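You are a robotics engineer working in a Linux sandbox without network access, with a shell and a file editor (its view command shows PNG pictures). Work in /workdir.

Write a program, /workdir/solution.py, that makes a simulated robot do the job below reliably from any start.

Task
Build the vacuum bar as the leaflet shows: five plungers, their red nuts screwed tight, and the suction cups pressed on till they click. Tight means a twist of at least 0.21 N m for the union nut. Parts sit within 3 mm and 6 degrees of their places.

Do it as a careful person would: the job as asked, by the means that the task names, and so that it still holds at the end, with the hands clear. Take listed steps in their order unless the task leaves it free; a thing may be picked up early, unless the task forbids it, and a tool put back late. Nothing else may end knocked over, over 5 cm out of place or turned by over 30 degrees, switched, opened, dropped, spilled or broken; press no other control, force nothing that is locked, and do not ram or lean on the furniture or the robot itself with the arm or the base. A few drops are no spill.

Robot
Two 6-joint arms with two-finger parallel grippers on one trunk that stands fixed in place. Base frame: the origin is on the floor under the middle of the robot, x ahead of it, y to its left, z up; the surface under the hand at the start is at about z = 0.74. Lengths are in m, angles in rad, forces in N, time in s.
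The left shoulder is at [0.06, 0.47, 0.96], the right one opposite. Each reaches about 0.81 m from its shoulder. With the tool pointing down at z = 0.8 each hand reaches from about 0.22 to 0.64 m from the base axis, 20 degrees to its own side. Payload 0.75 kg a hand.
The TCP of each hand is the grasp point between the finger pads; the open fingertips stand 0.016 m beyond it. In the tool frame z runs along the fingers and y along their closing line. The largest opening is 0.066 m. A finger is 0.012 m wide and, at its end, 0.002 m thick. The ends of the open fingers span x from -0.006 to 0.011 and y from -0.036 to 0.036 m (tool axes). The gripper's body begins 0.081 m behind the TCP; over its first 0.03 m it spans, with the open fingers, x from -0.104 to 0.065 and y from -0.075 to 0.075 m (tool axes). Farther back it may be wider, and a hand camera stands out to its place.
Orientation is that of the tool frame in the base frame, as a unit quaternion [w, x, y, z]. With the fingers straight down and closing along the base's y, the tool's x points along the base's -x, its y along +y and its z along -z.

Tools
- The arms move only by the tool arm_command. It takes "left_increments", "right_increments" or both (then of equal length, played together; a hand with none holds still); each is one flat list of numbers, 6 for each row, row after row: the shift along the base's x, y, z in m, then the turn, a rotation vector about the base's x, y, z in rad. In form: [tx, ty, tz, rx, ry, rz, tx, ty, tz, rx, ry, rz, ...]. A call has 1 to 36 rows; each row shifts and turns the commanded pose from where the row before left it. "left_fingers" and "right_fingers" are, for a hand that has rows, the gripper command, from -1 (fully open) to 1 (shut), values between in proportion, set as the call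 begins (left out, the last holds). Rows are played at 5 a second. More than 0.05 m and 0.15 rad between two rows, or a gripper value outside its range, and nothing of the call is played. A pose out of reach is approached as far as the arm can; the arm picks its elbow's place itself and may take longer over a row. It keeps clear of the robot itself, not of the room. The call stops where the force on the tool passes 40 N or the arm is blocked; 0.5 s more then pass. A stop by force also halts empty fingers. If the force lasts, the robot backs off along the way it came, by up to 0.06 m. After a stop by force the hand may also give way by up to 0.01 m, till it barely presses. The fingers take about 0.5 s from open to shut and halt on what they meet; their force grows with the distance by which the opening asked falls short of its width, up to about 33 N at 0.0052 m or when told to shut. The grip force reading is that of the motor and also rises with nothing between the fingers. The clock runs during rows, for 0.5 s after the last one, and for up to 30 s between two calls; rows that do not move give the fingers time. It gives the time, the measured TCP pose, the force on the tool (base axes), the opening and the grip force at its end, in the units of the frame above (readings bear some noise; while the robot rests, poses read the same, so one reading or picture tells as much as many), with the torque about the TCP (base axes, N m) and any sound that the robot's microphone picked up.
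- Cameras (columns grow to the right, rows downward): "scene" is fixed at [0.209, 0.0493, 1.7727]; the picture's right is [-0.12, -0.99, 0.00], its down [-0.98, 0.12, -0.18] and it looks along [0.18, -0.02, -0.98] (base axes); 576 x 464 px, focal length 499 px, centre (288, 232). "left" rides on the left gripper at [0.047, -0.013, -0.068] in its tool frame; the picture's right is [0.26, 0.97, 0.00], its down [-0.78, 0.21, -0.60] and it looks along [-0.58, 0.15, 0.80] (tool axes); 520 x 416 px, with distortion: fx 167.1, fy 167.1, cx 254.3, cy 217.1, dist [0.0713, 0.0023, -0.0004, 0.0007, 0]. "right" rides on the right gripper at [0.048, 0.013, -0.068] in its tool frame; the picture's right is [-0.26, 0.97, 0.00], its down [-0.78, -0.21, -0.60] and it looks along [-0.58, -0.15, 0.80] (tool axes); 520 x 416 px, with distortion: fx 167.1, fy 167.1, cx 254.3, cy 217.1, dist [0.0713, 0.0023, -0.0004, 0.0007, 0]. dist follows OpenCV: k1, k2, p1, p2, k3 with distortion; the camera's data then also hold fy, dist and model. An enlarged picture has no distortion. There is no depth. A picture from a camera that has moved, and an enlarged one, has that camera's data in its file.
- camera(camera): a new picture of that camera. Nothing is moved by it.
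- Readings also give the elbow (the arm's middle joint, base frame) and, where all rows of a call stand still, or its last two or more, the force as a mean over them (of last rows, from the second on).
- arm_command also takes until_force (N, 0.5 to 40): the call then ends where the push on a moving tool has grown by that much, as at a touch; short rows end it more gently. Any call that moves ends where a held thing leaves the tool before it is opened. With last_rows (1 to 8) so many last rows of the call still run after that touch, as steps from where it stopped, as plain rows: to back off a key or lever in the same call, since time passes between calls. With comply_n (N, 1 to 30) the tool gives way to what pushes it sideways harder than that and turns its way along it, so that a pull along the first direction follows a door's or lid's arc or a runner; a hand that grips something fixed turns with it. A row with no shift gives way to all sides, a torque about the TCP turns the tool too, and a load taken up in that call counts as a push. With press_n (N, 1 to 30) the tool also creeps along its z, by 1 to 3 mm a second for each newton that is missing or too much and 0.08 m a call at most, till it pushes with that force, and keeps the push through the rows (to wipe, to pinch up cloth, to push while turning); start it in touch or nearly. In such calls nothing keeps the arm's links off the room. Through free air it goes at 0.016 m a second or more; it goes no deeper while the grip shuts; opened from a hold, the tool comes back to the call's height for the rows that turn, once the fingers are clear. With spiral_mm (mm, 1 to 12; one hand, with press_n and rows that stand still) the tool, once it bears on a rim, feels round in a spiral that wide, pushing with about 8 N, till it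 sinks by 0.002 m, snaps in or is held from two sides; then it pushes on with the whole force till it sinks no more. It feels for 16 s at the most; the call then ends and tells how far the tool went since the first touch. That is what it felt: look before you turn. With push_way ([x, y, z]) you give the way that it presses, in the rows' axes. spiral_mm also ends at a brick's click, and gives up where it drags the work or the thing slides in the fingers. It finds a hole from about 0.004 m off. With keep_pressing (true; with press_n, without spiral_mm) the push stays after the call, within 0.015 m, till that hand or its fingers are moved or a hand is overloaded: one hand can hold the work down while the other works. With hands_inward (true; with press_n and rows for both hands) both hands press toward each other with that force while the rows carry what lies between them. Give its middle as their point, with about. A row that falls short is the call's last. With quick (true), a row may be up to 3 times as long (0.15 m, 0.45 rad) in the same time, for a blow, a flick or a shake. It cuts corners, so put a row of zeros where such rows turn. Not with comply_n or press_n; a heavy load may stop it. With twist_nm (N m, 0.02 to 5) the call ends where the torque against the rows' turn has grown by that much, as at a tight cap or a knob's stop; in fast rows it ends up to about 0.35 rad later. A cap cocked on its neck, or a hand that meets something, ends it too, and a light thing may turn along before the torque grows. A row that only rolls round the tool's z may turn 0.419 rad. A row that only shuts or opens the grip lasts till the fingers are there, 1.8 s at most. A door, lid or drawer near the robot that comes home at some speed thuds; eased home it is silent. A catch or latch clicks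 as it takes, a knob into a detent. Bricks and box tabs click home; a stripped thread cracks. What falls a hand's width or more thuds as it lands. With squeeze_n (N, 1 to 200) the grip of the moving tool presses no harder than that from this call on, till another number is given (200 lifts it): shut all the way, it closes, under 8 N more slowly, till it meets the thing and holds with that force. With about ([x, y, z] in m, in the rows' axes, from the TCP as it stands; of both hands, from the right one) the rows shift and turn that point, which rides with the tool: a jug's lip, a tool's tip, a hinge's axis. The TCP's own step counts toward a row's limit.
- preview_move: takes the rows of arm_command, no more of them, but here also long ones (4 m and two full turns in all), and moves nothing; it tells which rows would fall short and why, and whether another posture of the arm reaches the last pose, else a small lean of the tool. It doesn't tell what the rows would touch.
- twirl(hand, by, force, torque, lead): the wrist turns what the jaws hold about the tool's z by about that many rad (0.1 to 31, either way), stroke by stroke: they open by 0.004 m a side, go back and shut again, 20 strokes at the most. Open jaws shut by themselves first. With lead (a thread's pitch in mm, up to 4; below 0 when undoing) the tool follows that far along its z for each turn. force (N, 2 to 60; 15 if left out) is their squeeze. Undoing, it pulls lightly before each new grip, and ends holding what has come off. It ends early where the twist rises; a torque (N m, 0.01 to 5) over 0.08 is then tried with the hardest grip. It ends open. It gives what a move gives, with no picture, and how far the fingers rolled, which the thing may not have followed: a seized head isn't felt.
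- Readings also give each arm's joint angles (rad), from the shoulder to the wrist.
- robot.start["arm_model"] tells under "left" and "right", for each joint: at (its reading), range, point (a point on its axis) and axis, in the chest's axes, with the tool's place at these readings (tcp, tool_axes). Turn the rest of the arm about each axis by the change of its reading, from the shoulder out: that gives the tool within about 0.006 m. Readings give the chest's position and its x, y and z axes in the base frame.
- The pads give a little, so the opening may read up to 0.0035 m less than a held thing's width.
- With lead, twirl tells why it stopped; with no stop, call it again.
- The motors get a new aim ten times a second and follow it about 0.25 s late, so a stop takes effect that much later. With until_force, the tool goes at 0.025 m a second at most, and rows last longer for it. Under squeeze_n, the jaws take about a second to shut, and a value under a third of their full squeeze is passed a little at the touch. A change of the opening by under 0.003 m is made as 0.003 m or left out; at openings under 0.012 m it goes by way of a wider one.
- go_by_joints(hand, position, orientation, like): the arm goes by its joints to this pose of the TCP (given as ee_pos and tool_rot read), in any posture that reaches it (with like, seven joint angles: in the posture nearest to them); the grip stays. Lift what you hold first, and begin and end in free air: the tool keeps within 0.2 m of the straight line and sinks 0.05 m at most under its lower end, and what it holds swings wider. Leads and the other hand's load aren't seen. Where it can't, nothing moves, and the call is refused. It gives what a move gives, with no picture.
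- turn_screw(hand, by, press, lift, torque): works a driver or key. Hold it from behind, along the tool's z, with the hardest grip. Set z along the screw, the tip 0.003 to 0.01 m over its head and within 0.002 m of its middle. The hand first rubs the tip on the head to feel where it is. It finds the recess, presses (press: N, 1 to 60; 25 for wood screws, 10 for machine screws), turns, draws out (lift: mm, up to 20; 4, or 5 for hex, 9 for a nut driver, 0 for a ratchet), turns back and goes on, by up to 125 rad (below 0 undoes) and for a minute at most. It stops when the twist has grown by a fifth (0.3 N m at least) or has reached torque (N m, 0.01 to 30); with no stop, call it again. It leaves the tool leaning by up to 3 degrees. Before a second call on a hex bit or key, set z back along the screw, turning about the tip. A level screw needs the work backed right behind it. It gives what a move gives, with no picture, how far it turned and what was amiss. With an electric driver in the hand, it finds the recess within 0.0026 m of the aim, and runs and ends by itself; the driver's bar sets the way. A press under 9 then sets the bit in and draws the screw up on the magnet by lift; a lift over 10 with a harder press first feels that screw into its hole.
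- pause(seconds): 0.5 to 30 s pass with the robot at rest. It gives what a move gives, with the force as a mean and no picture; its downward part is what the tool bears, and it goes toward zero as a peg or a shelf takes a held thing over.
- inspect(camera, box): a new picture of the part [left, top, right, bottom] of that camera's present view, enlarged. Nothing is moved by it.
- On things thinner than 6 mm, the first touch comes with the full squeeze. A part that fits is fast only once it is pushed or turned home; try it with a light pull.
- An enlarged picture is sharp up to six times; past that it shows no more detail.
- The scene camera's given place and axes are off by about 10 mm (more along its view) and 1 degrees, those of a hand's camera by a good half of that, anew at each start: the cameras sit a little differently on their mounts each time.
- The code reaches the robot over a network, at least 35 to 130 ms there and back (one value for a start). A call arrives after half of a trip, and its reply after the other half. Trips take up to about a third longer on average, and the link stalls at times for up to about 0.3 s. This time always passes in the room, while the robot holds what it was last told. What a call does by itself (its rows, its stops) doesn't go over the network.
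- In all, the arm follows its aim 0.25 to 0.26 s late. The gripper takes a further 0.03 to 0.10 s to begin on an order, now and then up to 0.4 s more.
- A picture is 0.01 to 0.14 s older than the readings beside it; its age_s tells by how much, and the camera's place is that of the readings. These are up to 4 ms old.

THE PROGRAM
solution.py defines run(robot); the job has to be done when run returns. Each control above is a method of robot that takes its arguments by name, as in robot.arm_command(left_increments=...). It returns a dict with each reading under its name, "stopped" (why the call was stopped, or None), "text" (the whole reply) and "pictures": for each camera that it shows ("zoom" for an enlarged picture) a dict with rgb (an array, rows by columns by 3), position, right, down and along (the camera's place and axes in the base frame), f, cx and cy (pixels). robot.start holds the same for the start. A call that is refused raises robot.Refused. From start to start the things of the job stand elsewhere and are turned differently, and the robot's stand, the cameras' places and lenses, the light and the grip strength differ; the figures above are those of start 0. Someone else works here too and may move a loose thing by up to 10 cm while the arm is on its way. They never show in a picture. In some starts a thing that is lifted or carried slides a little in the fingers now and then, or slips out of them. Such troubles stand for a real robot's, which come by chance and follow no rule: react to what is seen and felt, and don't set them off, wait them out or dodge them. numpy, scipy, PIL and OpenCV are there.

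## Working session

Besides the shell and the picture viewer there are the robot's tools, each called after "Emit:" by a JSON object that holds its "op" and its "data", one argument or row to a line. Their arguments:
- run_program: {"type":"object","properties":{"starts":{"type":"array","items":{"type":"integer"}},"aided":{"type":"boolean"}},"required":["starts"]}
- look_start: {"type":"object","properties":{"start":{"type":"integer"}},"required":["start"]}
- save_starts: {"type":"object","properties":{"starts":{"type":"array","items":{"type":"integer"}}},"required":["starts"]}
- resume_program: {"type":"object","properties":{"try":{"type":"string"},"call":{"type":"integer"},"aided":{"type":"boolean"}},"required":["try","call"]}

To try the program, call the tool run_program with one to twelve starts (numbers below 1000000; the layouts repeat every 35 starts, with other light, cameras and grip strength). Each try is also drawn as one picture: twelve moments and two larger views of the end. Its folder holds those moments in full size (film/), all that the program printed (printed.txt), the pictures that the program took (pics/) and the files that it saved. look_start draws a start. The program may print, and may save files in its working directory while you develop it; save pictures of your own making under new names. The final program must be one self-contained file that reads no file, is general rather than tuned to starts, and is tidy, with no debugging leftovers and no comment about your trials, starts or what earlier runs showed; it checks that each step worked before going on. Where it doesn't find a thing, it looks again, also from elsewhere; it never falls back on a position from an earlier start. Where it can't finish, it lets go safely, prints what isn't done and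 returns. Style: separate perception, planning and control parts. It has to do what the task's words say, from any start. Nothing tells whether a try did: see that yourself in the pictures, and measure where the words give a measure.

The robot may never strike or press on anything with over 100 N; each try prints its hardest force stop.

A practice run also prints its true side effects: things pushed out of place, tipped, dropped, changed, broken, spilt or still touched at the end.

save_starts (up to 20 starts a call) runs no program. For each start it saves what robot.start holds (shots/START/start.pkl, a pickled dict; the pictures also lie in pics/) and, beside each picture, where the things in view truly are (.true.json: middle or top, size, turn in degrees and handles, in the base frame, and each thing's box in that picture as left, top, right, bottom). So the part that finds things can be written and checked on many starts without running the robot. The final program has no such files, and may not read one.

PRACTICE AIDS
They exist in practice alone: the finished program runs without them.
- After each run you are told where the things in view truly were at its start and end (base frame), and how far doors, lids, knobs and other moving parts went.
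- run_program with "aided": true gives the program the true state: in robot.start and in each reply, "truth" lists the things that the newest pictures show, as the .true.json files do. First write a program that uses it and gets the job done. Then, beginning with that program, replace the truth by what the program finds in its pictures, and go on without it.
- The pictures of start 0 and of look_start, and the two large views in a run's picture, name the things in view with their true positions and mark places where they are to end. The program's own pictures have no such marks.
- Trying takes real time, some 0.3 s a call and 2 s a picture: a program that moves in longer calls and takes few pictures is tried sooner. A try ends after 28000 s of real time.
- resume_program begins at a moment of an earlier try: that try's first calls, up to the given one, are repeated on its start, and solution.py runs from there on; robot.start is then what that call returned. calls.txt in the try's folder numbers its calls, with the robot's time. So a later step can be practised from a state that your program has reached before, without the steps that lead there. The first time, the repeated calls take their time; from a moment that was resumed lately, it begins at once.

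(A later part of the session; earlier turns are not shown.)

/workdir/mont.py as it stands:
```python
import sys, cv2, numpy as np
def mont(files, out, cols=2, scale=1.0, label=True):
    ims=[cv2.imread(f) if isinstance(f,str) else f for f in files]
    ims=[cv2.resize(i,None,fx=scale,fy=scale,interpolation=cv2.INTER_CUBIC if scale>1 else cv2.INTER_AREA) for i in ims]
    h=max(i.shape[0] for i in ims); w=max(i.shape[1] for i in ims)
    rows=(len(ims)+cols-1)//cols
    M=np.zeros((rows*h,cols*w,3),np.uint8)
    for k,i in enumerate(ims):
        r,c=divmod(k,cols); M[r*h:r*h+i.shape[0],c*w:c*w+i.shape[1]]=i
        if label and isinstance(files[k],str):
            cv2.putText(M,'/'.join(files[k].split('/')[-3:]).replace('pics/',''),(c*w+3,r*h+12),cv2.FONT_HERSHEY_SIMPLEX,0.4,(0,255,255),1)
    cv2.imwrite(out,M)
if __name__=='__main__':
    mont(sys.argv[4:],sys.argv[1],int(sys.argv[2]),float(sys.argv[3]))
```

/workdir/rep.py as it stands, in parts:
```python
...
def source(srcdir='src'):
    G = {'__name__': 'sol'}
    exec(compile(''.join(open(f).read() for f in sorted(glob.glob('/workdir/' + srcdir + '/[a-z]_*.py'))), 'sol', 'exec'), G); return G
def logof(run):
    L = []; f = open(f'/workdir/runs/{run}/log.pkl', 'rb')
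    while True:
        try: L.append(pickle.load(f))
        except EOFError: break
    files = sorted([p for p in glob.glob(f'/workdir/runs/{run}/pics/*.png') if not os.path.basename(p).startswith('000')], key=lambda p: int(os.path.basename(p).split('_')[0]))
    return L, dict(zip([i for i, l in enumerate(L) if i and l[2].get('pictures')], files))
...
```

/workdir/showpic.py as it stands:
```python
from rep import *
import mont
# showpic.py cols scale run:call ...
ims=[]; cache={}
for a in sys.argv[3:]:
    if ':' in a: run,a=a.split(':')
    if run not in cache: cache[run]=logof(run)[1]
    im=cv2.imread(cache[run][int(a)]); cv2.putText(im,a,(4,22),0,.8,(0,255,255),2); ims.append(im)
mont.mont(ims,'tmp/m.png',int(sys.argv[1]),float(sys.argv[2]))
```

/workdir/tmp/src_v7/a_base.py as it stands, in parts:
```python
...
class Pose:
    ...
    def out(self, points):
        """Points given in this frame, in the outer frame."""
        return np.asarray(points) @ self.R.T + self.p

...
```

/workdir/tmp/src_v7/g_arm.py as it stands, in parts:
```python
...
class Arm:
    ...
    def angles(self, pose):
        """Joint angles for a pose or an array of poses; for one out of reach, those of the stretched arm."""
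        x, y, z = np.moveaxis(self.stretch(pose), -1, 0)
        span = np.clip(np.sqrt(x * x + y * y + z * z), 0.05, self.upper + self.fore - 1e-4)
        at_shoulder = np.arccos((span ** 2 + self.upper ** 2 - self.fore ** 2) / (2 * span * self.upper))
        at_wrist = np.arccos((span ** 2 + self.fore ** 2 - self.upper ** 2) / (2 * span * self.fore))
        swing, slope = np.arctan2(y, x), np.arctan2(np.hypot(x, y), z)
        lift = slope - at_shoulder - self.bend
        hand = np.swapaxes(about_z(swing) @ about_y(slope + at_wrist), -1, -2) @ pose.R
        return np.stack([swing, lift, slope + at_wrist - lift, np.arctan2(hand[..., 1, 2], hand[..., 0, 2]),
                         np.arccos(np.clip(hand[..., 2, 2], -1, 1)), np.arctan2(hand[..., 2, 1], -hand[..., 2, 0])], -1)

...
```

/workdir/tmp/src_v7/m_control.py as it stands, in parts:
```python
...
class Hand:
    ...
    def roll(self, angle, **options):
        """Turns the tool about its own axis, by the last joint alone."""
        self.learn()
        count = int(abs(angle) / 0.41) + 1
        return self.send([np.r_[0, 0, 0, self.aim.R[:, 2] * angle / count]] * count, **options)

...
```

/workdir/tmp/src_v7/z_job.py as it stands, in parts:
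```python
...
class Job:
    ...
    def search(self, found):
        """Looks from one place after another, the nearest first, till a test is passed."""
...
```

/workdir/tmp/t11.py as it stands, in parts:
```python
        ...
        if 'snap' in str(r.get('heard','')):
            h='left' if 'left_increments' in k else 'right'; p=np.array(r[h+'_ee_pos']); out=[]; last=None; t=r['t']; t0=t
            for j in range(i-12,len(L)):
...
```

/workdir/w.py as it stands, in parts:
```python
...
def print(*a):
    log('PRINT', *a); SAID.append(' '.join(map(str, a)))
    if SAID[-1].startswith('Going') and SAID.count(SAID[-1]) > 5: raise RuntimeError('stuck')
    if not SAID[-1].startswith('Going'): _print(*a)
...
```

```bash
cd /workdir && f(){ ls runs/022_start$1/fit_$2_* | tail -1; }; ./py mont.py tmp/m.png 4 1 $(f 76 0209) $(f 76 0211) $(f 76 0237) $(f 45 0333) $(f 46 0402) $(f 80 0137) $(f 42 0154) $(f 47 0152) $(f 41 0215) $(f 41 0268) $(f 45 0173) $(f 43 0218); cat src/e_fit.py
```

```text
class Outline:
    """The edges of a body (given in the camera's frame) as they fall in a view."""

    def __init__(self, view, body, hidden=None):
        frame = body.frame
        self.pixel_size = length(body.mark) / view.f
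        points, tangents = body.shape.outline(frame.into(np.zeros(3)), max(1.5 * self.pixel_size, 0.7 * MM))
        axes = (np.eye(3) - np.outer(body.squash, unit(body.squash))) @ frame.R
        points = frame.p + points @ axes.T
        pixels = view.project(points)
        along = unit(view.project(points + 1e-4 * tangents @ axes.T) - pixels)
        both = np.vstack([points, body.paint])
        shown = view.contains(view.project(both)) & (both[:, 2] > 0.01)
        if hidden is not None:
            shown &= ~hidden(both)
        keep, painted = np.split(shown, [len(points)])
        self.share = keep.mean()
        self.points, self.pixels = points[keep], pixels[keep]
        self.normals = np.c_[along[:, 1], -along[:, 0]][keep]
        self.paint = view.project(body.paint)[painted]
        self.mask = getattr(view.colours, body.shape.colour) if body.shape.colour and painted.mean() > 0.4 else None

    def colour_response(self, shifts):
        """From 0 to 1, how far the body has its own colour at each of some shifts."""
        if self.mask is None:
            return np.full(len(shifts), 0.7)
        return np.minimum(View.sample(np.float32(self.mask), self.paint + shifts[:, None]).mean(1) / 0.5, 1)


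class Fit:
    """A body fitted in the camera's frame, with the share of its outline that found an edge."""

    def __init__(self, view, body, score, share, information):
        self.body, self.score, self.share = body, score, share
        x, y, z = body.mark
        self.sighting = np.array([x / z, y / z, np.log(z)])
        sideways = np.hypot(0.25 / view.f, 0.15 * MM / z) / max(score * share / 0.5, 0.3)
        inverse = body.mark / (body.mark @ body.mark)
        depth = np.sqrt(inverse @ np.linalg.inv(information[:3, :3] + np.eye(3)) @ inverse)
        self.spread = np.array([sideways, sideways, np.hypot(0.006, 3 * depth)])


def edge_response(view, pixels, normals, shifts, blur):
    """Mean strength of well-directed edges under an outline, for each of some shifts."""
    low = np.maximum(pixels.min(0) + shifts.min(0) - 4, 0).astype(int)
    high = np.minimum(pixels.max(0) + shifts.max(0) + 5, view.size).astype(int)
    patch = cv2.GaussianBlur(view.tone[low[1]:high[1], low[0]:high[0]], (0, 0), blur)
    gx, gy = (cv2.Sobel(patch, cv2.CV_32F, *order) * (1 + blur) / 8 for order in ((1, 0), (0, 1)))
    xx, yy, xy = (gx * gx).sum(-1), (gy * gy).sum(-1), (gx * gy).sum(-1)
    field = np.dstack([xx - yy, 2 * xy]) / (xx + yy + 12.0 ** 2)[..., None]
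    doubled = np.c_[normals[:, 0] ** 2 - normals[:, 1] ** 2, 2 * normals[:, 0] * normals[:, 1]]
    values = view.sample(field, pixels[None] + shifts[:, None] - low)
    return np.einsum("spk,pk->s", values, doubled) / len(pixels)


def search_body(view, body, reach, hidden=None):
    """Moves a body across the line of sight to where its outline best meets edges.

    Returns how well it does so, and the body.
    """
    outline = Outline(view, body, hidden)
    if len(outline.points) < 12:
        return -np.inf, body
    stride = max(1.0, 0.45 * MM / outline.pixel_size)
    count = min(int(reach / outline.pixel_size / stride) + 1, 36)
    shifts = np.mgrid[-count:count + 1, -count:count + 1].reshape(2, -1).T * stride
    shifts = shifts[np.hypot(*shifts.T) <= count * stride]
    thin = slice(None, None, len(outline.points) // 120 + 1)
    response = edge_response(view, outline.pixels[thin], outline.normals[thin], shifts, 0.6 * stride)
    response += 0.3 * outline.colour_response(shifts)
    ray = view.ray(view.project(body.mark) + shifts[response.argmax()])
    return response.max(), body.moved(ray * body.mark[2] / ray[2], body.axis)


def fit_body(view, body, depth_spread, lean_spread=0.0, hidden=None):
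    """Draws a body's outline onto the edges of a view. None if too little of it shows."""
    shape, mark, axis = body.shape, body.mark, body.axis
    sight = unit(mark)
    prior = np.zeros((6, 6))
    prior[:3, :3] = np.outer(sight, sight) / depth_spread ** 2 + np.eye(3) / 0.02 ** 2
    prior[3:, 3:] = np.eye(3) / max(lean_spread, 1e-5) ** 2
    for reach in np.r_[np.geomspace(0.9 * MM, shape.slack, 5), shape.slack]:
        outline = Outline(view, body.moved(mark, axis), hidden)
        if len(outline.points) < 12:
            return None
        reach = max(reach / outline.pixel_size, 1.5)
        offset, strength = view.edges(outline.pixels, outline.normals, reach)
        pull = np.stack([np.sum((view.project(outline.points + 1e-5 * way) - outline.pixels) * outline.normals, 1)
                         for way in np.eye(3)], 1) / 1e-5
        slopes = np.c_[pull, np.cross(outline.points - mark, pull)]
        trust = strength ** 2 / (strength ** 2 + 5.0 ** 2)
        gone = np.r_[mark - body.mark, rotvec(rot_between(body.axis, axis))]
        step = np.zeros(6)
        for scale in (1.5, 0.8, 0.6):
            weights = trust * robust_weights(offset - slopes @ step, scale * reach) / (0.8 * reach) ** 2
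            information = slopes.T * weights @ slopes
            step = np.linalg.solve(information + prior, slopes.T @ (weights * offset) - prior @ gone)
        mark, axis = mark + step[:3], rot(step[3:]) @ axis
    score = np.mean(trust * robust_weights(offset - slopes @ step, 0.7 * reach))
    score *= (1 + outline.colour_response(np.zeros((1, 2)))[0]) / 2
    return Fit(view, body.moved(mark, axis), float(score), outline.share, information)


def locate(view, guesses, reach, depth_spread, lean_spread=0.0, hidden=None):
    """The best fit that grows from any of some guesses, or None."""
    steps = min(round(depth_spread / length(guesses[0].mark) / 0.03), 5)
    found = []
    for guess in guesses:
        depths = [search_body(view, guess.moved(guess.mark * (1 + 0.03 * step), guess.axis), reach, hidden)
                  for step in range(-steps, steps + 1)]
        depths.sort(key=lambda pair: -pair[0])
        found += [(response - 0.3 * rank, body) for rank, (response, body) in enumerate(depths)]
    found.sort(key=lambda pair: -pair[0])
    fits = [fit_body(view, body, depth_spread, lean_spread, hidden) for _, body in found[:3 + 3 * (len(guesses) > 6)]]
    return max((fit for fit in fits if fit), key=lambda fit: fit.score, default=None)


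def finger_corners(gap, side, back=35):
    """Corners of a finger's last stretch (back millimetres long) in the tool's frame."""
    corners = [(x, side * (y + gap / 2 / MM), 16 - depth)
               for depth in (0, back)
               for x in (-1.86 - 0.345 * depth, 8.01 + 0.204 * depth)
               for y in (0.03 + 0.092 * depth, 1.59 + 0.432 * depth)]
    return np.array(corners) * MM


def finger_shadow(mount, gap):
    """A test for the points (camera's frame) that lie behind the fingers."""
    hulls = []
    for side in (-1, 1):
        corners = mount.into(finger_corners(gap, side, back=55))
        flat = corners[:, :2] / corners[:, 2:]
        hulls.append(flat[cv2.convexHull(flat.astype(np.float32), returnPoints=False).ravel()])

    def hidden(points):
        flat = points[:, :2] / np.maximum(points[:, 2:], 1e-4)
        result = np.zeros(len(points), bool)
        for hull in hulls:
            along = unit(np.roll(hull, -1, 0) - hull)
            outside = (flat[:, None] - hull) * np.c_[along[:, 1], -along[:, 0]]
            result |= outside.sum(-1).max(1) < 0.006
        return result

    return hidden


def bar_shadow(frame):
    """A test for the points that lie behind the bar, whose frame is given in the camera's."""
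    eye, corners = frame.into(np.zeros(3)), np.array([[[-183, -20, 8]], [[183, 20, BAR_TOP / MM - 1.5]]]) * MM

    def hidden(points):
        local = frame.into(points)
        enter, leave = np.sort((corners - local) / (eye - local + 1e-12), axis=0)
        return np.maximum(enter.max(1), 0) < np.minimum(leave.min(1), 1)

    return hidden


def finger_outline(mount, gap):
    """Points and tangents along the outline of both fingertips, in the tool's frame."""
    points, tangents = [], []
    for side in (-1, 1):
        corners = finger_corners(gap, side)
        seen = mount.into(corners)
        hull = cv2.convexHull((seen[:, :2] / seen[:, 2:]).astype(np.float32), returnPoints=False).ravel()
        for first, second in zip(hull, np.roll(hull, -1)):
            if min(first, second) < 4:
                edge = corners[second] - corners[first]
                count = int(np.sqrt(length(edge) / MM) * 2.2)
                points += [corners[first] + edge * (k + 0.7) / (count + 0.4) for k in range(count)]
                tangents += [unit(edge)] * count
    return np.array(points), np.array(tangents)


def fit_mount(shots, nominal, change):
    """The camera's true place on the hand, from (view, opening) pairs that show the fingers.

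    Returns a score, the change from the nominal mount and its information matrix.
    """
    prior = np.diag(1 / np.r_[[7 * MM] * 3, [0.5 * DEG] * 3] ** 2)
    widest = min(view.f for view, _ in shots)
    for reach in (0.16, 0.12, 0.08, 0.05, 0.03, 0.02, 0.012, 0.008, 0.005, 0.005, 0.005):
        information, pull, scores = np.zeros((6, 6)), np.zeros(6), []
        mount = nominal.nudged(change)
        for view, gap in shots:
            if reach > 0.04 and view.f > widest:
                continue
            points, tangents = finger_outline(mount, gap)
            pixels = view.project(mount.into(points))
            along = unit(view.project(mount.into(points + 1e-4 * tangents)) - pixels)
            normals = np.c_[along[:, 1], -along[:, 0]]
            span = max(reach * view.f, 1.5)
            offset, strength = view.edges(pixels, normals, span, rising=True)
            dark = view.sample(view.smooth, pixels + (offset[:, None] - 2.5) * normals).max(-1) < 95
            inside = view.contains(pixels, 3)
            weights = inside * dark * (strength > 6) * robust_weights(offset, 0.8 * span)
            slopes = np.stack([np.sum((view.project(nominal.nudged(change + 1e-5 * way).into(points)) - pixels)
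                                      * normals, 1) for way in np.eye(6)], 1) / 1e-5
            information += slopes.T * weights @ slopes / (0.3 * span) ** 2
            pull += slopes.T @ (weights * offset) / (0.3 * span) ** 2
            scores.append(weights.sum() / max(inside.sum(), 1))
        change = change + np.linalg.solve(information + prior, pull - prior @ change)
    return min(scores), change, information
```

View /workdir/tmp/m.png

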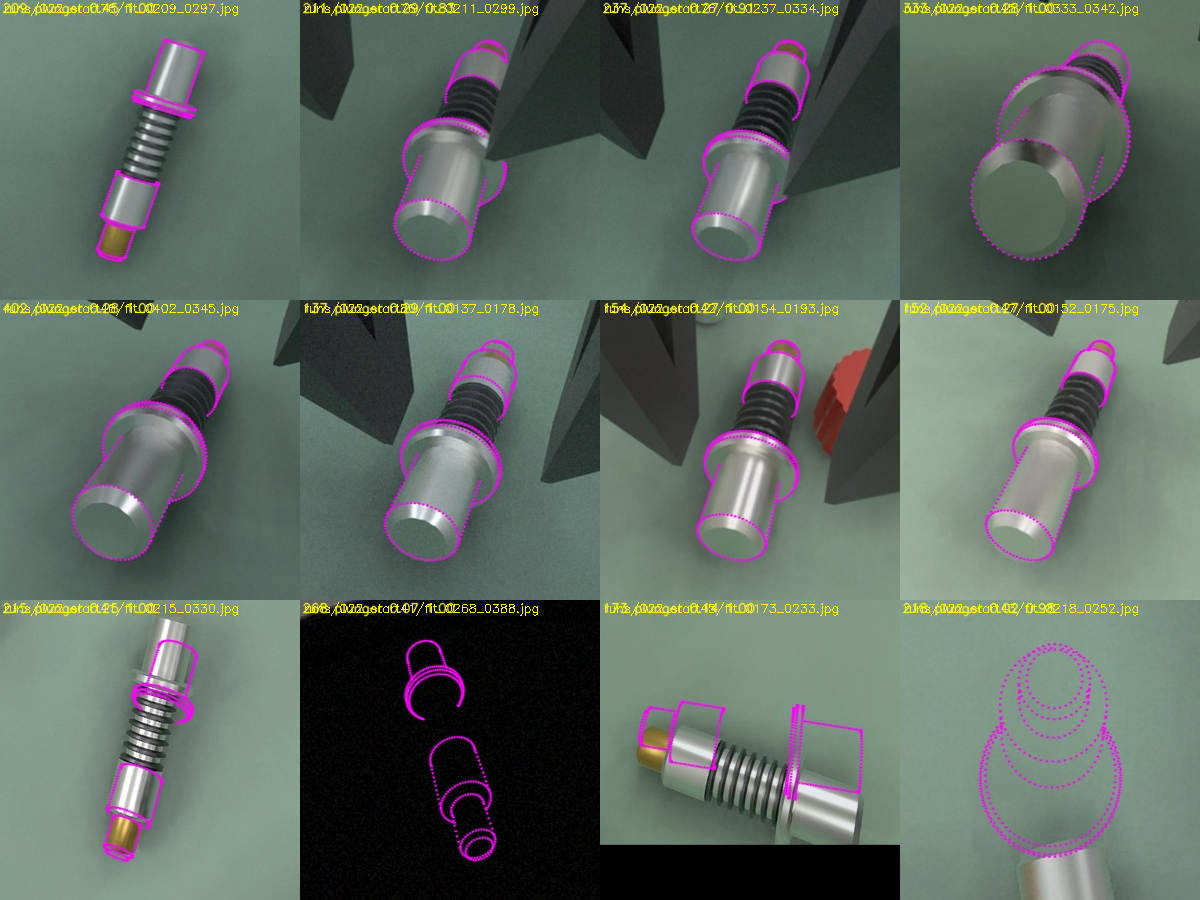

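```bash
cd /workdir && ./lg 022_start41 174 270 170 | grep -v 'scan()\|get_clear\|recover' | head -90
```

```text
[174] . l t247 n3 p [260.0 286.8 934.0] az 45 F [0.8 -0.8 -2.9] T 0.03 gap 0.0 
[174] PRINT Going on after: test drop plunger 1
[175] . l t248 n1 p [260.6 286.3 936.5] e [0.8 0.0 2.5] az 45 F [0.3 -1.1 -2.4] T 0.01 gap 0.0 
[176] . l t249 n3 p [260.7 286.4 936.5] az 45 F [2.3 -1.3 -2.8] T 0.03 gap 18.1 squeeze_n=200
[177] . l t250 n3 p [260.9 286.3 939.0] e [0.2 -0.0 2.5] az 45 F [1.1 -1.1 -1.8] T -0.00 gap 18.1 
[177] CHECKPOINT t 250 [0, 0, 0, 0, 0]
[180] l.adopt(.) -> None Body(plunger,[258.9 285.1 745.7],[-13.7 54.2 12.7]) 0.45
[181] . l t254 n2 p [279.0 281.1 972.4] e [1.0 -0.2 3.9] az 40 F [0.7 0.1 -4.8] T 0.01 gap 18.1 
[183] . l t258 n13 p [341.6 326.8 973.0] e [0.3 -1.3 -1.5] az 120 F [-5.3 3.1 -1.5] T 0.02 gap 18.1 
[185] . l t261 n12 p [448.5 248.2 969.2] e [-0.4 0.2 0.7] az 150 F [-7.3 4.6 -2.8] T 0.01 gap 18.1 
[187] . l t265 n16 p [514.1 195.6 967.7] e [1.4 1.1 5.1] az 55 F [9.5 -4.7 0.2] T -0.05 gap 18.1 
[190] . l t269 n6 p [562.1 293.7 953.6] e [0.7 0.7 -0.3] az 70 F [1.9 -1.1 2.2] T 0.05 gap 18.1 
[193] . l t274 n16 p [491.8 376.8 962.3] e [-0.3 -1.9 -2.3] az 170 F [-8.7 2.8 -2.8] T -0.00 gap 18.1 
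[195] . l t280 n25 p [549.0 419.5 953.8] e [0.5 0.2 -1.3] az 30 F [0.1 -0.1 2.3] T 0.08 gap 18.1 
[197] .rescue(plunger) -> (left,None,Part(plunger),None) 
[197] l.pick(Part(plunger),None)
[198] . l t285 n15 p [259.1 292.1 900.1] e [2.0 1.0 5.2] az 14 F [5.2 -5.1 -1.2] T 0.00 gap 23.0 
[201] sight Part(plunger) True 0.60/1.00 rel [-0.1 -4.6 -155.1] chg [0.4 2.0 -0.5]
[202] . l t289 n7 p [256.1 297.0 763.4] e [-3.0 0.6 -2.8] az 16 F [0.6 -0.3 2.9] T 0.03 gap 23.0 
[203] sight Part(plunger) True 0.60/1.00 rel [2.1 -8.9 -19.0] chg [-1.5 0.9 -0.7]
[203] l.feel_down(Pose([258.5 290.1 767.0]),Part(plunger))
[204] . l t291 n2 p [256.2 294.6 755.6] e [-0.9 -0.8 -0.5] az 15 F [1.4 -1.1 3.2] T 0.08 gap 23.0 
[204] l.feel_down(Pose([258.5 290.1 759.0]),Part(plunger))
[205] . l t292 n2 p [256.3 294.3 747.0] e [-0.6 -0.8 -1.1] az 15 F [0.7 -1.0 3.9] T 0.07 gap 23.0 
[206] . l t293 n3 p [257.2 294.4 746.9] az 15 F [1.2 -0.8 3.4] T -0.08 gap 14.3 squeeze_n=200
[207] . l t296 n10 p [257.1 293.9 897.2] e [0.3 -0.5 2.2] az 14 F [0.1 -0.9 -4.9] T -0.03 gap 14.1 
[208] l.sight_held() -> True pinch [34.6 0.4 -8.2] axis [-78.5 0.6] sq 0.00 tilt [-12.6 52.0] 0.67/0.84
[208] l.set_down(None)
[209] . l t301 n21 p [277.9 86.0 762.0] e [1.7 -0.6 0.3] az 44 F [0.4 -1.6 2.9] T -0.03 gap 14.1 
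[210] l.sight_held() -> True pinch [34.8 0.4 -8.1] axis [-78.6 0.5] sq 0.00 tilt [-36.9 38.7] 0.58/0.84
[211] . l t303 n7 p [277.9 88.2 746.7] e [-0.2 0.6 1.5] az 45 F [-0.5 2.6 6.6] T -0.01 gap 14.1 
[212] . l t304 n1 p [278.5 88.1 746.6] e [0.4 0.4 -0.1] az 44 F [2.7 -4.7 -1.1] T 0.04 gap 14.1 
[213] . l t306 n3 p [278.8 88.3 746.6] az 45 F [1.5 -3.7 -1.9] T 0.02 gap 31.9 squeeze_n=200
[214] . l t308 n10 p [279.1 88.3 896.2] e [0.2 0.3 1.2] az 44 F [1.0 -0.4 -5.2] T 0.04 gap 31.9 
[215] sight Part(plunger) False 0.25/1.00 rel [3.9 -5.2 -151.1] chg [0.0 0.0 0.0]
[215] PRINT Going on after: a plunger isn't where it was
[216] . l t310 n1 p [279.1 88.6 897.1] e [-0.3 0.2 0.9] az 44 F [0.2 0.5 0.3] T 0.00 gap 31.9 
[217] . l t311 n3 p [279.7 88.5 897.1] az 44 F [-0.4 -1.3 0.5] T 0.02 gap 50.0 squeeze_n=200
[218] . l t312 n3 p [279.7 88.5 897.1] e [0.0 0.0 0.0] az 44 F [0.2 1.4 -0.9] T 0.02 gap 50.0 
[218] CHECKPOINT t 312 [0, 0, 0, 0, 0]
[225] l.adopt(.) -> None Body(plunger,[278.6 87.8 750.5],[-39.3 41.3 -5.6]) 0.55
[225] .rescue(plunger) -> None 
[225] .early_move() -> None 
[225] .next_move(plunger,(Stack(0,0),Stack(1,0),Stack(2,0),Stack(3,0),Stack(4,0))) -> (left,-1.745,Part(plunger),Body(plunger,[262.8 60.0 750.5],[-57.0 0.0 -5.6])) 
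[225] l.pick(Part(plunger),-1.745)
[226] . l t325 n7 p [250.2 119.0 895.9] e [0.3 1.1 1.3] az 44 F [5.4 -8.0 -0.8] T 0.01 gap 27.9 
[229] sight Part(plunger) True 0.57/1.00 rel [28.6 -31.6 -145.9] chg [0.4 -0.4 -0.0]
[230] . l t328 n7 p [249.1 118.5 762.2] e [-0.1 -0.2 -2.0] az 44 F [1.7 -1.8 3.0] T 0.03 gap 27.9 
[231] sight Part(plunger) True 0.56/1.00 rel [30.2 -31.3 -11.3] chg [0.5 -0.3 0.5]
[231] l.feel_down(Pose([251.7 115.9 765.5]),Part(plunger))
[232] . l t330 n2 p [248.0 120.0 752.3] e [-2.0 -0.5 -1.9] az 43 F [-1.3 2.0 3.0] T -0.02 gap 27.9 
[232] l.feel_down(Pose([251.7 115.9 757.5]),Part(plunger))
[233] . l t330 n1 p [249.3 119.0 745.9] e [-0.6 0.2 -0.3] az 44 F [-3.8 5.4 2.5] T 0.07 gap 27.9 
[234] . l t332 n3 p [249.8 118.3 745.7] az 44 F [-3.6 6.4 2.4] T -0.06 gap 10.4 squeeze_n=200
[235] . l t334 n10 p [249.6 118.3 896.1] e [-0.1 -0.1 1.6] az 44 F [-0.4 0.5 -5.3] T 0.01 gap 10.4 
[236] l.sight_held() -> True pinch [-0.4 0.1 -0.8] axis [-100.1 0.4] sq 0.00 tilt [-39.0 41.6] 0.69/0.70
[236] l.set_down(Body(plunger,[262.8 60.0 750.5],[-57.0 0.0 -5.6]))
[237] . l t338 n16 p [220.8 59.4 759.3] e [1.0 1.1 -1.2] az 91 F [1.4 -1.0 3.4] T -0.06 gap 10.4 
[238] l.sight_held() -> True pinch [-0.4 0.1 -0.8] axis [-100.1 0.5] sq 0.00 tilt [-57.0 -0.1] 0.63/0.70
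[239] . l t340 n6 p [219.0 60.5 751.2] e [-0.7 -0.2 7.1] az 90 F [0.1 -0.6 3.1] T -0.02 gap 10.4 REACH 
[240] . l t341 n1 p [219.4 59.7 751.2] e [0.8 0.1 -0.0] az 90 F [-0.1 0.0 0.0] T -0.01 gap 10.4 
[241] . l t342 n3 p [219.6 59.3 751.1] az 90 F [1.4 -2.9 0.3] T 0.00 gap 28.5 squeeze_n=200
[242] . l t345 n10 p [217.8 62.1 892.8] e [-3.3 -0.6 -1.7] az 90 F [0.0 0.4 -3.9] T -0.04 gap 28.5 
[243] sight Part(plunger) True 0.59/1.00 rel [45.1 -2.6 -142.5] chg [0.6 -0.8 -0.1]
[243] CHECKPOINT t 345 [0, 0, 0, 0, 0]
[243] .rescue(plunger) -> None 
[243] .early_move() -> None 
[243] .next_move(plunger,(Stack(0,0),Stack(1,0),Stack(2,0),Stack(3,0),Stack(4,0))) -> (left,1.658,Part(plunger),Body(plunger,[294.8 -86.0 750.4],[-57.0 0.0 -5.6])) 
[243] l.pick(Part(plunger),1.658)
[244] . l t354 n18 p [606.0 352.2 892.0] e [-1.4 1.6 -2.2] az 19 F [-12.2 3.3 -1.8] T 0.03 gap 28.5 
[247] sight Part(plunger) True 0.56/1.00 rel [-11.8 39.3 -141.5] chg [0.6 0.6 0.1]
[248] . l t358 n7 p [607.6 349.0 766.6] e [1.0 -1.3 2.4] az 18 F [3.6 -0.9 2.6] T -0.00 gap 28.5 
[249] sight Part(plunger) True 0.54/1.00 rel [-13.3 42.7 -16.0] chg [0.6 0.5 0.3]
[249] l.feel_down(Pose([607.9 348.0 765.6]),Part(plunger))
[250] . l t359 n2 p [607.2 348.7 754.0] e [0.5 -1.6 -0.1] az 18 F [0.9 -1.0 2.3] T 0.01 gap 28.5 
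[250] l.feel_down(Pose([607.9 348.0 757.6]),Part(plunger))
[251] . l t360 n2 p [608.1 348.9 746.7] e [1.4 -1.3 0.6] az 18 F [-1.1 0.1 2.4] T -0.00 gap 28.5 
[252] . l t362 n3 p [607.4 349.0 745.8] az 18 F [-13.2 2.9 2.2] T -0.08 gap 10.6 squeeze_n=200
[253] . l t364 n10 p [606.4 349.2 892.3] e [-1.1 -0.1 -1.8] az 17 F [1.3 -0.1 -4.2] T 0.00 gap 10.6 
[254] l.sight_held() -> True pinch [1.1 0.2 0.5] axis [95.4 -0.3] sq 0.00 tilt [16.7 -54.5] 0.53/0.83
[254] l.set_down(Body(plunger,[294.8 -86.0 750.4],[-57.0 0.0 -5.6]))
[255] . l t372 n25 p [248.1 -86.6 762.3] e [-0.1 -2.9 0.5] az -90 F [-3.4 11.1 2.0] T 0.02 gap 10.6 
[256] l.sight_held() -> True pinch [1.0 0.2 0.6] axis [95.4 -0.2] sq 0.00 tilt [-57.0 -0.0] 0.46/0.82
[257] . l t375 n7 p [252.1 -85.4 745.9] e [-0.0 1.2 0.6] az -90 F [0.0 -0.7 3.6] T 0.05 gap 10.6 
[258] . l t376 n1 p [253.4 -85.6 745.6] e [0.5 1.2 -0.3] az -90 F [4.8 -15.5 1.5] T -0.01 gap 10.6 
[259] . l t377 n3 p [253.3 -85.4 746.2] az -90 F [3.0 -9.2 -2.1] T 0.03 gap 28.7 squeeze_n=200
[260] . l t380 n10 p [251.3 -79.6 894.4] e [-0.3 0.0 0.2] az -90 F [-1.0 4.3 -2.5] T -0.05 gap 28.7 
[261] sight Part(plunger) True 0.53/1.00 rel [45.5 -13.6 -143.8] chg [0.9 -7.6 0.3]
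[261] CHECKPOINT t 380 [0, 0, 0, 0, 0]
[261] .rescue(plunger) -> None 
```

```bash
cd /workdir && ./lg 022_start41 261 268 170 | tail -12; ./py showpic.py 3 0.75 022_start41:264 265 266 268 290 291; for s in 42 43; do echo == $s; grep -E "DROPPING|set_down|PRINT" runs/022_start$s/out.txt | cut -c1-130 | head -14; done
```

```text
[261] .early_move() -> None 
[261] .next_move(plunger,(Stack(0,0),Stack(1,0),Stack(2,0),Stack(3,0),Stack(4,0))) -> (right,-0.8727,Part(plunger),Fit(plunger,0,1.9)) 
[262] . l t391 n26 p [301.1 519.5 1040.2] e [1.1 -0.7 2.0] az 90 F [5.3 0.8 3.9] T 0.02 gap 28.7 
[262] r.pick(Part(plunger),-0.8727)
[263] . r t397 n29 p [218.1 60.4 895.5] e [-0.0 1.8 -1.2] az 90 F [-0.9 -10.5 1.0] T 0.02 gap 27.9 
[265] r.scan() -> None nncpnncccpncppp bar [428.8 79.9 92.4] True off [0.5 -0.0 0.1 -1.9 -0.4 -3.6] tz 739.8
[266] sight Part(plunger) True 0.57/0.43 rel [43.9 0.2 -145.5] chg [0.2 -0.3 0.0]
[267] . r t400 n7 p [221.6 60.6 815.3] e [0.4 -1.4 49.7] az 89 F [-0.8 0.2 2.5] T -0.03 gap 27.9 REACH 
[268] sight Part(plunger) False 0.07/1.00 rel [41.3 -0.6 -64.8] chg [0.0 0.0 0.0]
[268] PRINT Going on after: a plunger isn't where it was
[268] l.get_clear()
[268] r.get_clear()
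== 42
[66] DROPPING plunger [309.2 47.4 876.3]
[68] PRINT Going on after: test drop plunger 3
[85] DROPPING plunger [569.1 426.1 877.9]
[87] PRINT Going on after: test drop plunger 2
[111] l.set_down(None)
[129] DROPPING plunger [551.9 199.4 821.1]
[131] PRINT Going on after: test drop plunger 1
[154] PRINT Going on after: a plunger isn't where it was
[173] l.set_down(None)
[192] r.set_down(Body(plunger,[276.9 90.4 750.0],[-49.4 -28.5 -5.6]))
[211] DROPPING plunger [573.9 113.6 821.9]
[213] PRINT Going on after: test drop plunger 0
[368] r.set_down(Body(plunger,[402.9 -152.4 749.9],[-49.4 28.5 -5.6]))
[939] PRINT Going on after: something is in the fingers' way
== 43
[78] DROPPING plunger [621.5 372.2 822.0]
[80] PRINT Going on after: test drop plunger 3
[102] DROPPING plunger [619.2 375.7 877.1]
[104] PRINT Going on after: test drop plunger 2
[125] l.set_down(None)
[142] DROPPING plunger [584.7 216.2 852.3]
[144] PRINT Going on after: test drop plunger 1
[162] l.set_down(None)
[178] DROPPING plunger [281.1 313.2 878.7]
[180] PRINT Going on after: test drop plunger 0
[218] PRINT Going on after: a plunger isn't where it was
[366] r.set_down(Body(plunger,[510.0 -273.2 751.9],[-0.0 -57.0 -5.6]))
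[623] l.set_down(Body(plunger,[344.8 88.0 752.4],[-57.0 0.0 -5.6]))
[883] l.set_down(Body(plunger,[314.9 14.4 752.6],[-49.4 -28.5 -5.6]))Traceback (most recent call last):
  File "/workdir/showpic.py", line 8, in <module>
    im=cv2.imread(cache[run][int(a)]); cv2.putText(im,a,(4,22),0,.8,(0,255,255),2); ims.append(im)
                  ~~~~~~~~~~^^^^^^^^
KeyError: 290
```

View /workdir/tmp/m.png

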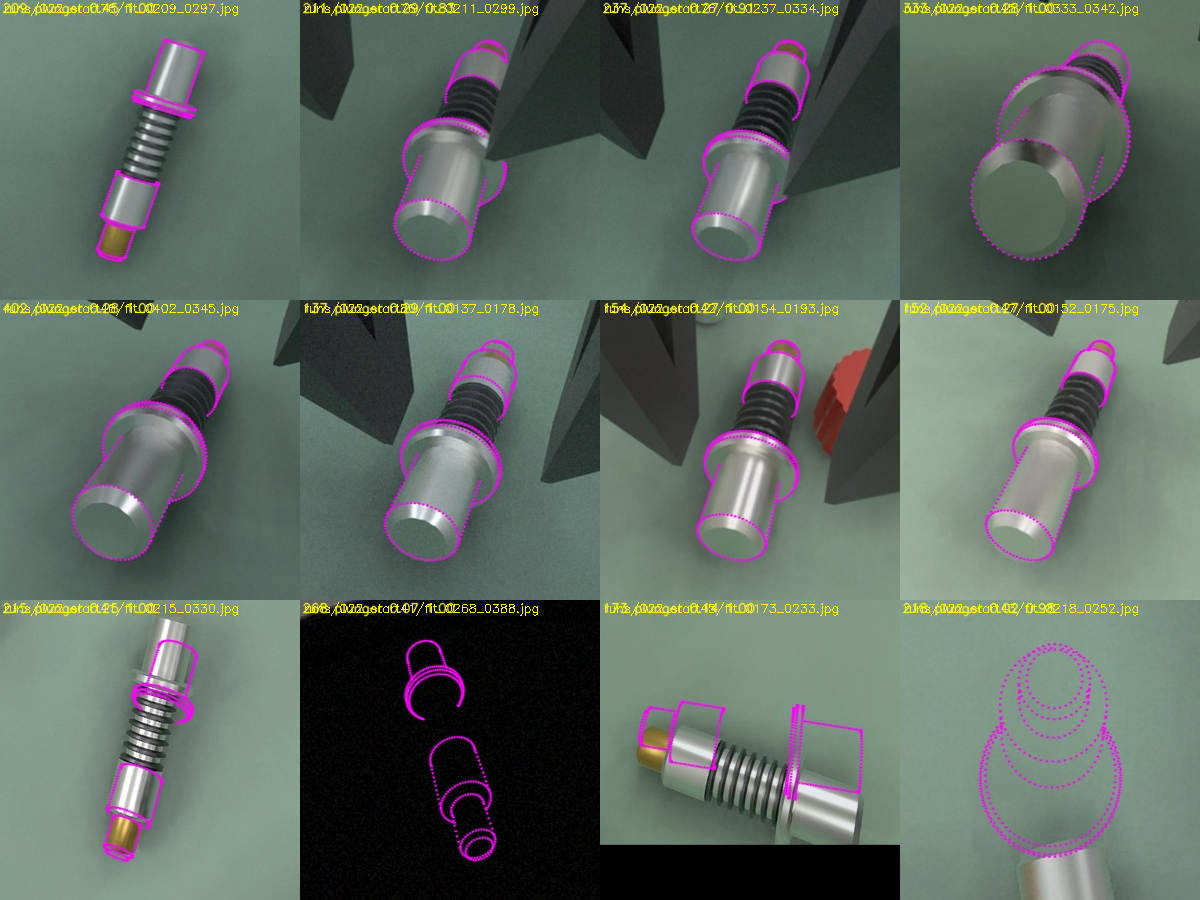

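```bash
cd /workdir && cat > tmp/t30.py <<'EOF'
from rep import *
import glob
for run in sorted(glob.glob('runs/02[0-2]_start*')+glob.glob('runs/019_start*')):
    try: L,_=logof(run[5:])
    except Exception as e: continue
    for i,(n,k,r) in enumerate(L):
        t=r.get('text','')
        if 'out of reach' in t:
            h='left' if 'left_increments' in k else 'right'
            j=t.find('out of reach')
            print(run[5:],i,h[0],np.round(r[h+'_ee_pos'],3), t[max(j-60,0):j+170].replace('\n',' ') if run[5:]=='022_start41' and i<270 else '')
EOF
./py tmp/t30.py | cut -c1-330 | head -40; ls runs/022_start41/film | head -20
```

```text
019_start2 1079 r [0.3 0.1 0.8] 
019_start2 1081 r [0.3 0.1 0.8] 
019_start2 1333 r [ 0.5 -0.1  0.9] 
019_start2 1338 r [ 0.5 -0.1  0.9] 
019_start2 1340 r [ 0.5 -0.1  0.9] 
019_start2 1342 r [ 0.5 -0.1  0.9] 
019_start8 975 l [0.5 0.2 0.9] 
019_start8 977 l [0.5 0.2 0.9] 
022_start41 239 l [0.2 0.1 0.8] .866, 1.127] left_elbow: [0.1469, 0.2601, 1.1639] left hand out of reach, approached as far as the arm can: row 3 (row 3: the arm would meet the robot's body; short by 0.003 m and 0.0 rad) right_ee_pos: [0.2966, -0.5142, 1.0533] r
022_start41 267 r [0.2 0.1 0.8] 2, 1.988] right_elbow: [0.0699, -0.2019, 1.1071] right hand out of reach, approached as far as the arm can: row 4 (row 4: the arm would meet the robot's body; short by 0.017 m and 0.017 rad) right joints allow a turn about the too
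022_start41 290 r [0.2 0.1 0.8] 
022_start41 394 l [ 0.2 -0.1  0.8] 
022_start41 396 l [ 0.2 -0.1  0.8] 
022_start41 397 l [ 0.2 -0.1  0.8] 
022_start41 446 l [ 0.2 -0.   0.8] 
022_start41 458 r [0.2 0.1 0.8] 
022_start41 482 l [ 0.2 -0.   0.8] 
022_start42 936 l [0.2 0.1 0.8] 
022_start42 938 l [0.2 0.1 0.8] 
022_start42 939 l [0.2 0.1 0.8] 
022_start42 1073 r [0.2 0.  0.8] 
022_start42 1075 r [0.2 0.  0.8] 
022_start42 1204 r [ 0.2 -0.   0.8] 
022_start42 1206 r [ 0.2 -0.   0.8] 
022_start42 1207 r [ 0.2 -0.   0.8] 
022_start42 1336 r [0.2 0.  0.8] 
022_start42 1338 r [0.2 0.  0.8] 
022_start42 1339 r [0.2 0.  0.8] 
022_start42 1473 l [0.2 0.  0.8] 
022_start42 1597 r [ 0.2 -0.   0.8] 
022_start42 1599 r [ 0.2 -0.   0.8] 
022_start42 1600 r [ 0.2 -0.   0.8] 
022_start42 1728 r [0.2 0.  0.8] 
022_start42 1730 r [0.2 0.  0.8] 
022_start42 1731 r [0.2 0.  0.8] 
022_start42 1867 l [0.2 0.1 0.8] 
022_start42 1869 l [0.2 0.1 0.8] 
022_start43 1007 l [ 0.3 -0.   0.8] 
022_start43 1008 l [ 0.3 -0.   0.8] 
022_start45 88 r [ 0.3 -0.   0.8] 
00_0s.png
01_23s.png
02_62s.png
03_87s.png
04_119s.png
05_171s.png
06_216s.png
07_312s.png
08_397s.png
09_504s.png
10_714s.png
11_771s.png
```

```bash
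cd /workdir && cat > tmp/t30.py <<'EOF'
from rep import *
import glob, re
np.set_printoptions(precision=3,suppress=True,formatter=None)
G=source('src')
for run in sorted(glob.glob('runs/022_start*')+glob.glob('runs/019_start*')):
    try: L,_=logof(run[5:])
    except Exception as e: continue
    last=None
    for i,(n,k,r) in enumerate(L):
        t=r.get('text','')
        if 'out of reach' in t:
            h='left' if 'left_increments' in k else 'right'
            why=re.search(r'\(row \d+: ([^;]*);',t); q=r[h+'_tool_rot']; R=G['Rotation'].from_quat(np.roll(q,-1)).as_matrix()
            p=np.array(r[h+'_ee_pos']); P=G['Pose'](p,R); pts=P.out(G['HAND_BODY'][h]); wrist=P.out([0,0,-.2])
            if last is not None and i-last<4: continue
            last=i
            j=np.hypot(pts[:,0],pts[:,1]).argmin()
            print(run[9:],i,h[0],'%.3f %.3f %.3f'%tuple(p),'z %.2f %.2f x %.2f %.2f'%(*R[:2,2],*R[:2,0]),'wrist %.3f %.3f %.3f'%tuple(wrist),'minx %.3f'%pts[:,0].min(),'near %.3f %.3f %.3f'%tuple(pts[j]),why.group(1)[:30] if why else '?')
EOF
./py tmp/t30.py | cut -c1-200; ./py mont.py tmp/m.png 2 1 runs/022_start41/film/07_312s.png runs/022_start41/film/08_397s.png
```

```text
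start2 1079 r 0.262 0.065 0.812 z 0.60 -0.11 x -0.79 0.06 wrist 0.142 0.086 0.970 minx 0.100 near 0.100 0.060 0.973 the arm would meet the robot's
start2 1333 r 0.498 -0.147 0.868 z 0.53 0.49 x -0.46 -0.52 wrist 0.392 -0.244 1.007 minx 0.344 near 0.377 -0.157 0.920 the arm can't take that pose f
start2 1338 r 0.498 -0.147 0.868 z 0.54 0.48 x -0.47 -0.50 wrist 0.390 -0.244 1.006 minx 0.341 near 0.377 -0.154 0.920 the arm can't take that pose f
start2 1342 r 0.498 -0.146 0.870 z 0.56 0.50 x -0.44 -0.50 wrist 0.386 -0.246 1.002 minx 0.338 near 0.375 -0.156 0.917 the arm can't take that pose f
start8 975 l 0.458 0.156 0.866 z 0.53 -0.47 x -0.48 0.52 wrist 0.352 0.251 1.007 minx 0.304 near 0.337 0.164 0.919 the arm can't take that pose f
start41 239 l 0.224 0.060 0.762 z -0.04 0.02 x -1.00 0.02 wrist 0.232 0.055 0.962 minx 0.164 near 0.164 0.036 0.845 the arm would meet the robot's
start41 267 r 0.218 0.056 0.822 z 0.70 -0.03 x -0.71 0.09 wrist 0.079 0.063 0.966 minx 0.038 near 0.038 0.036 0.962 the arm would meet the robot's
start41 290 r 0.218 0.054 0.822 z 0.69 -0.03 x -0.71 0.09 wrist 0.079 0.061 0.965 minx 0.038 near 0.038 0.034 0.961 the arm would meet the robot's
start41 394 l 0.246 -0.099 0.831 z 0.75 -0.09 x -0.66 0.06 wrist 0.096 -0.081 0.963 minx 0.055 near 0.061 -0.047 0.956 the arm would meet the robot's
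start41 446 l 0.228 -0.010 0.830 z 0.74 -0.03 x -0.67 -0.01 wrist 0.079 -0.004 0.963 minx 0.040 near 0.040 -0.003 0.957 the arm would meet the robot's
start41 458 r 0.218 0.054 0.822 z 0.69 -0.05 x -0.71 0.11 wrist 0.079 0.065 0.966 minx 0.037 near 0.037 0.039 0.962 the arm would meet the robot's
start41 482 l 0.227 -0.010 0.830 z 0.74 -0.03 x -0.67 -0.01 wrist 0.078 -0.004 0.963 minx 0.039 near 0.040 -0.003 0.958 the arm would meet the robot's
start42 936 l 0.242 0.071 0.828 z 0.65 0.35 x -0.59 -0.32 wrist 0.112 0.000 0.963 minx 0.064 near 0.064 0.008 0.958 the arm would meet the robot's
start42 1073 r 0.201 0.026 0.802 z -0.18 -0.04 x 0.23 -0.97 wrist 0.237 0.035 0.998 minx 0.136 near 0.136 0.036 0.896 the arm would meet the robot's
start42 1204 r 0.214 -0.018 0.798 z -0.16 0.72 x 0.09 -0.67 wrist 0.246 -0.161 0.934 minx 0.149 near 0.149 -0.074 0.874 the arm would meet the robot's
start42 1336 r 0.201 0.022 0.830 z 0.03 -0.17 x 0.20 -0.97 wrist 0.196 0.056 1.027 minx 0.118 near 0.124 0.020 0.910 the arm would meet the robot's
start42 1473 l 0.216 0.002 0.804 z 0.19 0.07 x -0.95 -0.22 wrist 0.177 -0.013 1.000 minx 0.137 near 0.137 0.008 1.019 the arm would meet the robot's
start42 1597 r 0.213 -0.017 0.799 z -0.15 0.73 x 0.07 -0.67 wrist 0.244 -0.163 0.933 minx 0.148 near 0.148 -0.073 0.875 the arm would meet the robot's
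start42 1728 r 0.202 0.020 0.827 z 0.02 -0.16 x 0.19 -0.97 wrist 0.197 0.053 1.025 minx 0.119 near 0.124 0.019 0.908 the arm would meet the robot's
start42 1867 l 0.221 0.082 0.820 z -0.08 0.19 x -0.46 0.86 wrist 0.237 0.045 1.015 minx 0.148 near 0.148 0.051 0.902 the arm would meet the robot's
start43 1007 l 0.275 -0.015 0.784 z 0.66 0.34 x -0.61 -0.29 wrist 0.143 -0.083 0.919 minx 0.095 near 0.095 -0.073 0.914 the arm would meet the robot's
start45 88 r 0.272 -0.002 0.797 z 0.49 0.14 x -0.83 -0.23 wrist 0.175 -0.030 0.969 minx 0.130 near 0.130 -0.011 0.976 the arm would meet the robot's
start46 239 r 0.257 0.033 0.819 z 0.67 0.08 x -0.74 0.03 wrist 0.122 0.017 0.966 minx 0.082 near 0.083 0.016 0.964 the arm would meet the robot's
start47 280 l 0.258 -0.112 0.828 z 0.70 -0.28 x -0.61 0.24 wrist 0.119 -0.055 0.960 minx 0.072 near 0.083 -0.041 0.954 the arm would meet the robot's
start49 258 l 0.293 0.124 0.761 z 0.60 0.40 x -0.60 -0.35 wrist 0.172 0.045 0.899 minx 0.123 near 0.123 0.050 0.896 the arm would meet the robot's
start73 235 l 0.270 -0.011 0.827 z 0.71 -0.07 x -0.67 0.23 wrist 0.127 0.004 0.966 minx 0.083 near 0.083 -0.017 0.959 the arm would meet the robot's
start76 147 l 0.240 -0.061 0.768 z 0.16 0.02 x -0.99 0.00 wrist 0.209 -0.065 0.965 minx 0.164 near 0.164 -0.066 0.849 the arm would meet the robot's
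start78 286 r 0.420 -0.213 0.935 z -0.67 -0.11 x -0.73 -0.10 wrist 0.554 -0.192 1.082 minx 0.418 near 0.418 -0.189 1.026 joint 5 at its end (1 is at th
start78 352 r 0.284 -0.115 0.781 z 0.60 -0.41 x -0.56 0.40 wrist 0.164 -0.032 0.918 minx 0.115 near 0.115 -0.034 0.913 the arm would meet the robot's
start78 399 r 0.271 0.003 0.826 z 0.73 -0.00 x -0.69 -0.00 wrist 0.125 0.003 0.963 minx 0.087 near 0.087 0.002 0.959 the arm would meet the robot's
start78 451 r 0.276 0.012 0.787 z 0.63 -0.36 x -0.60 0.35 wrist 0.150 0.083 0.925 minx 0.101 near 0.101 0.076 0.920 the arm would meet the robot's
start80 431 l 0.258 -0.093 0.821 z 0.60 -0.37 x -0.64 0.31 wrist 0.138 -0.019 0.963 minx 0.089 near 0.089 -0.026 0.961 the arm would meet the robot's
```

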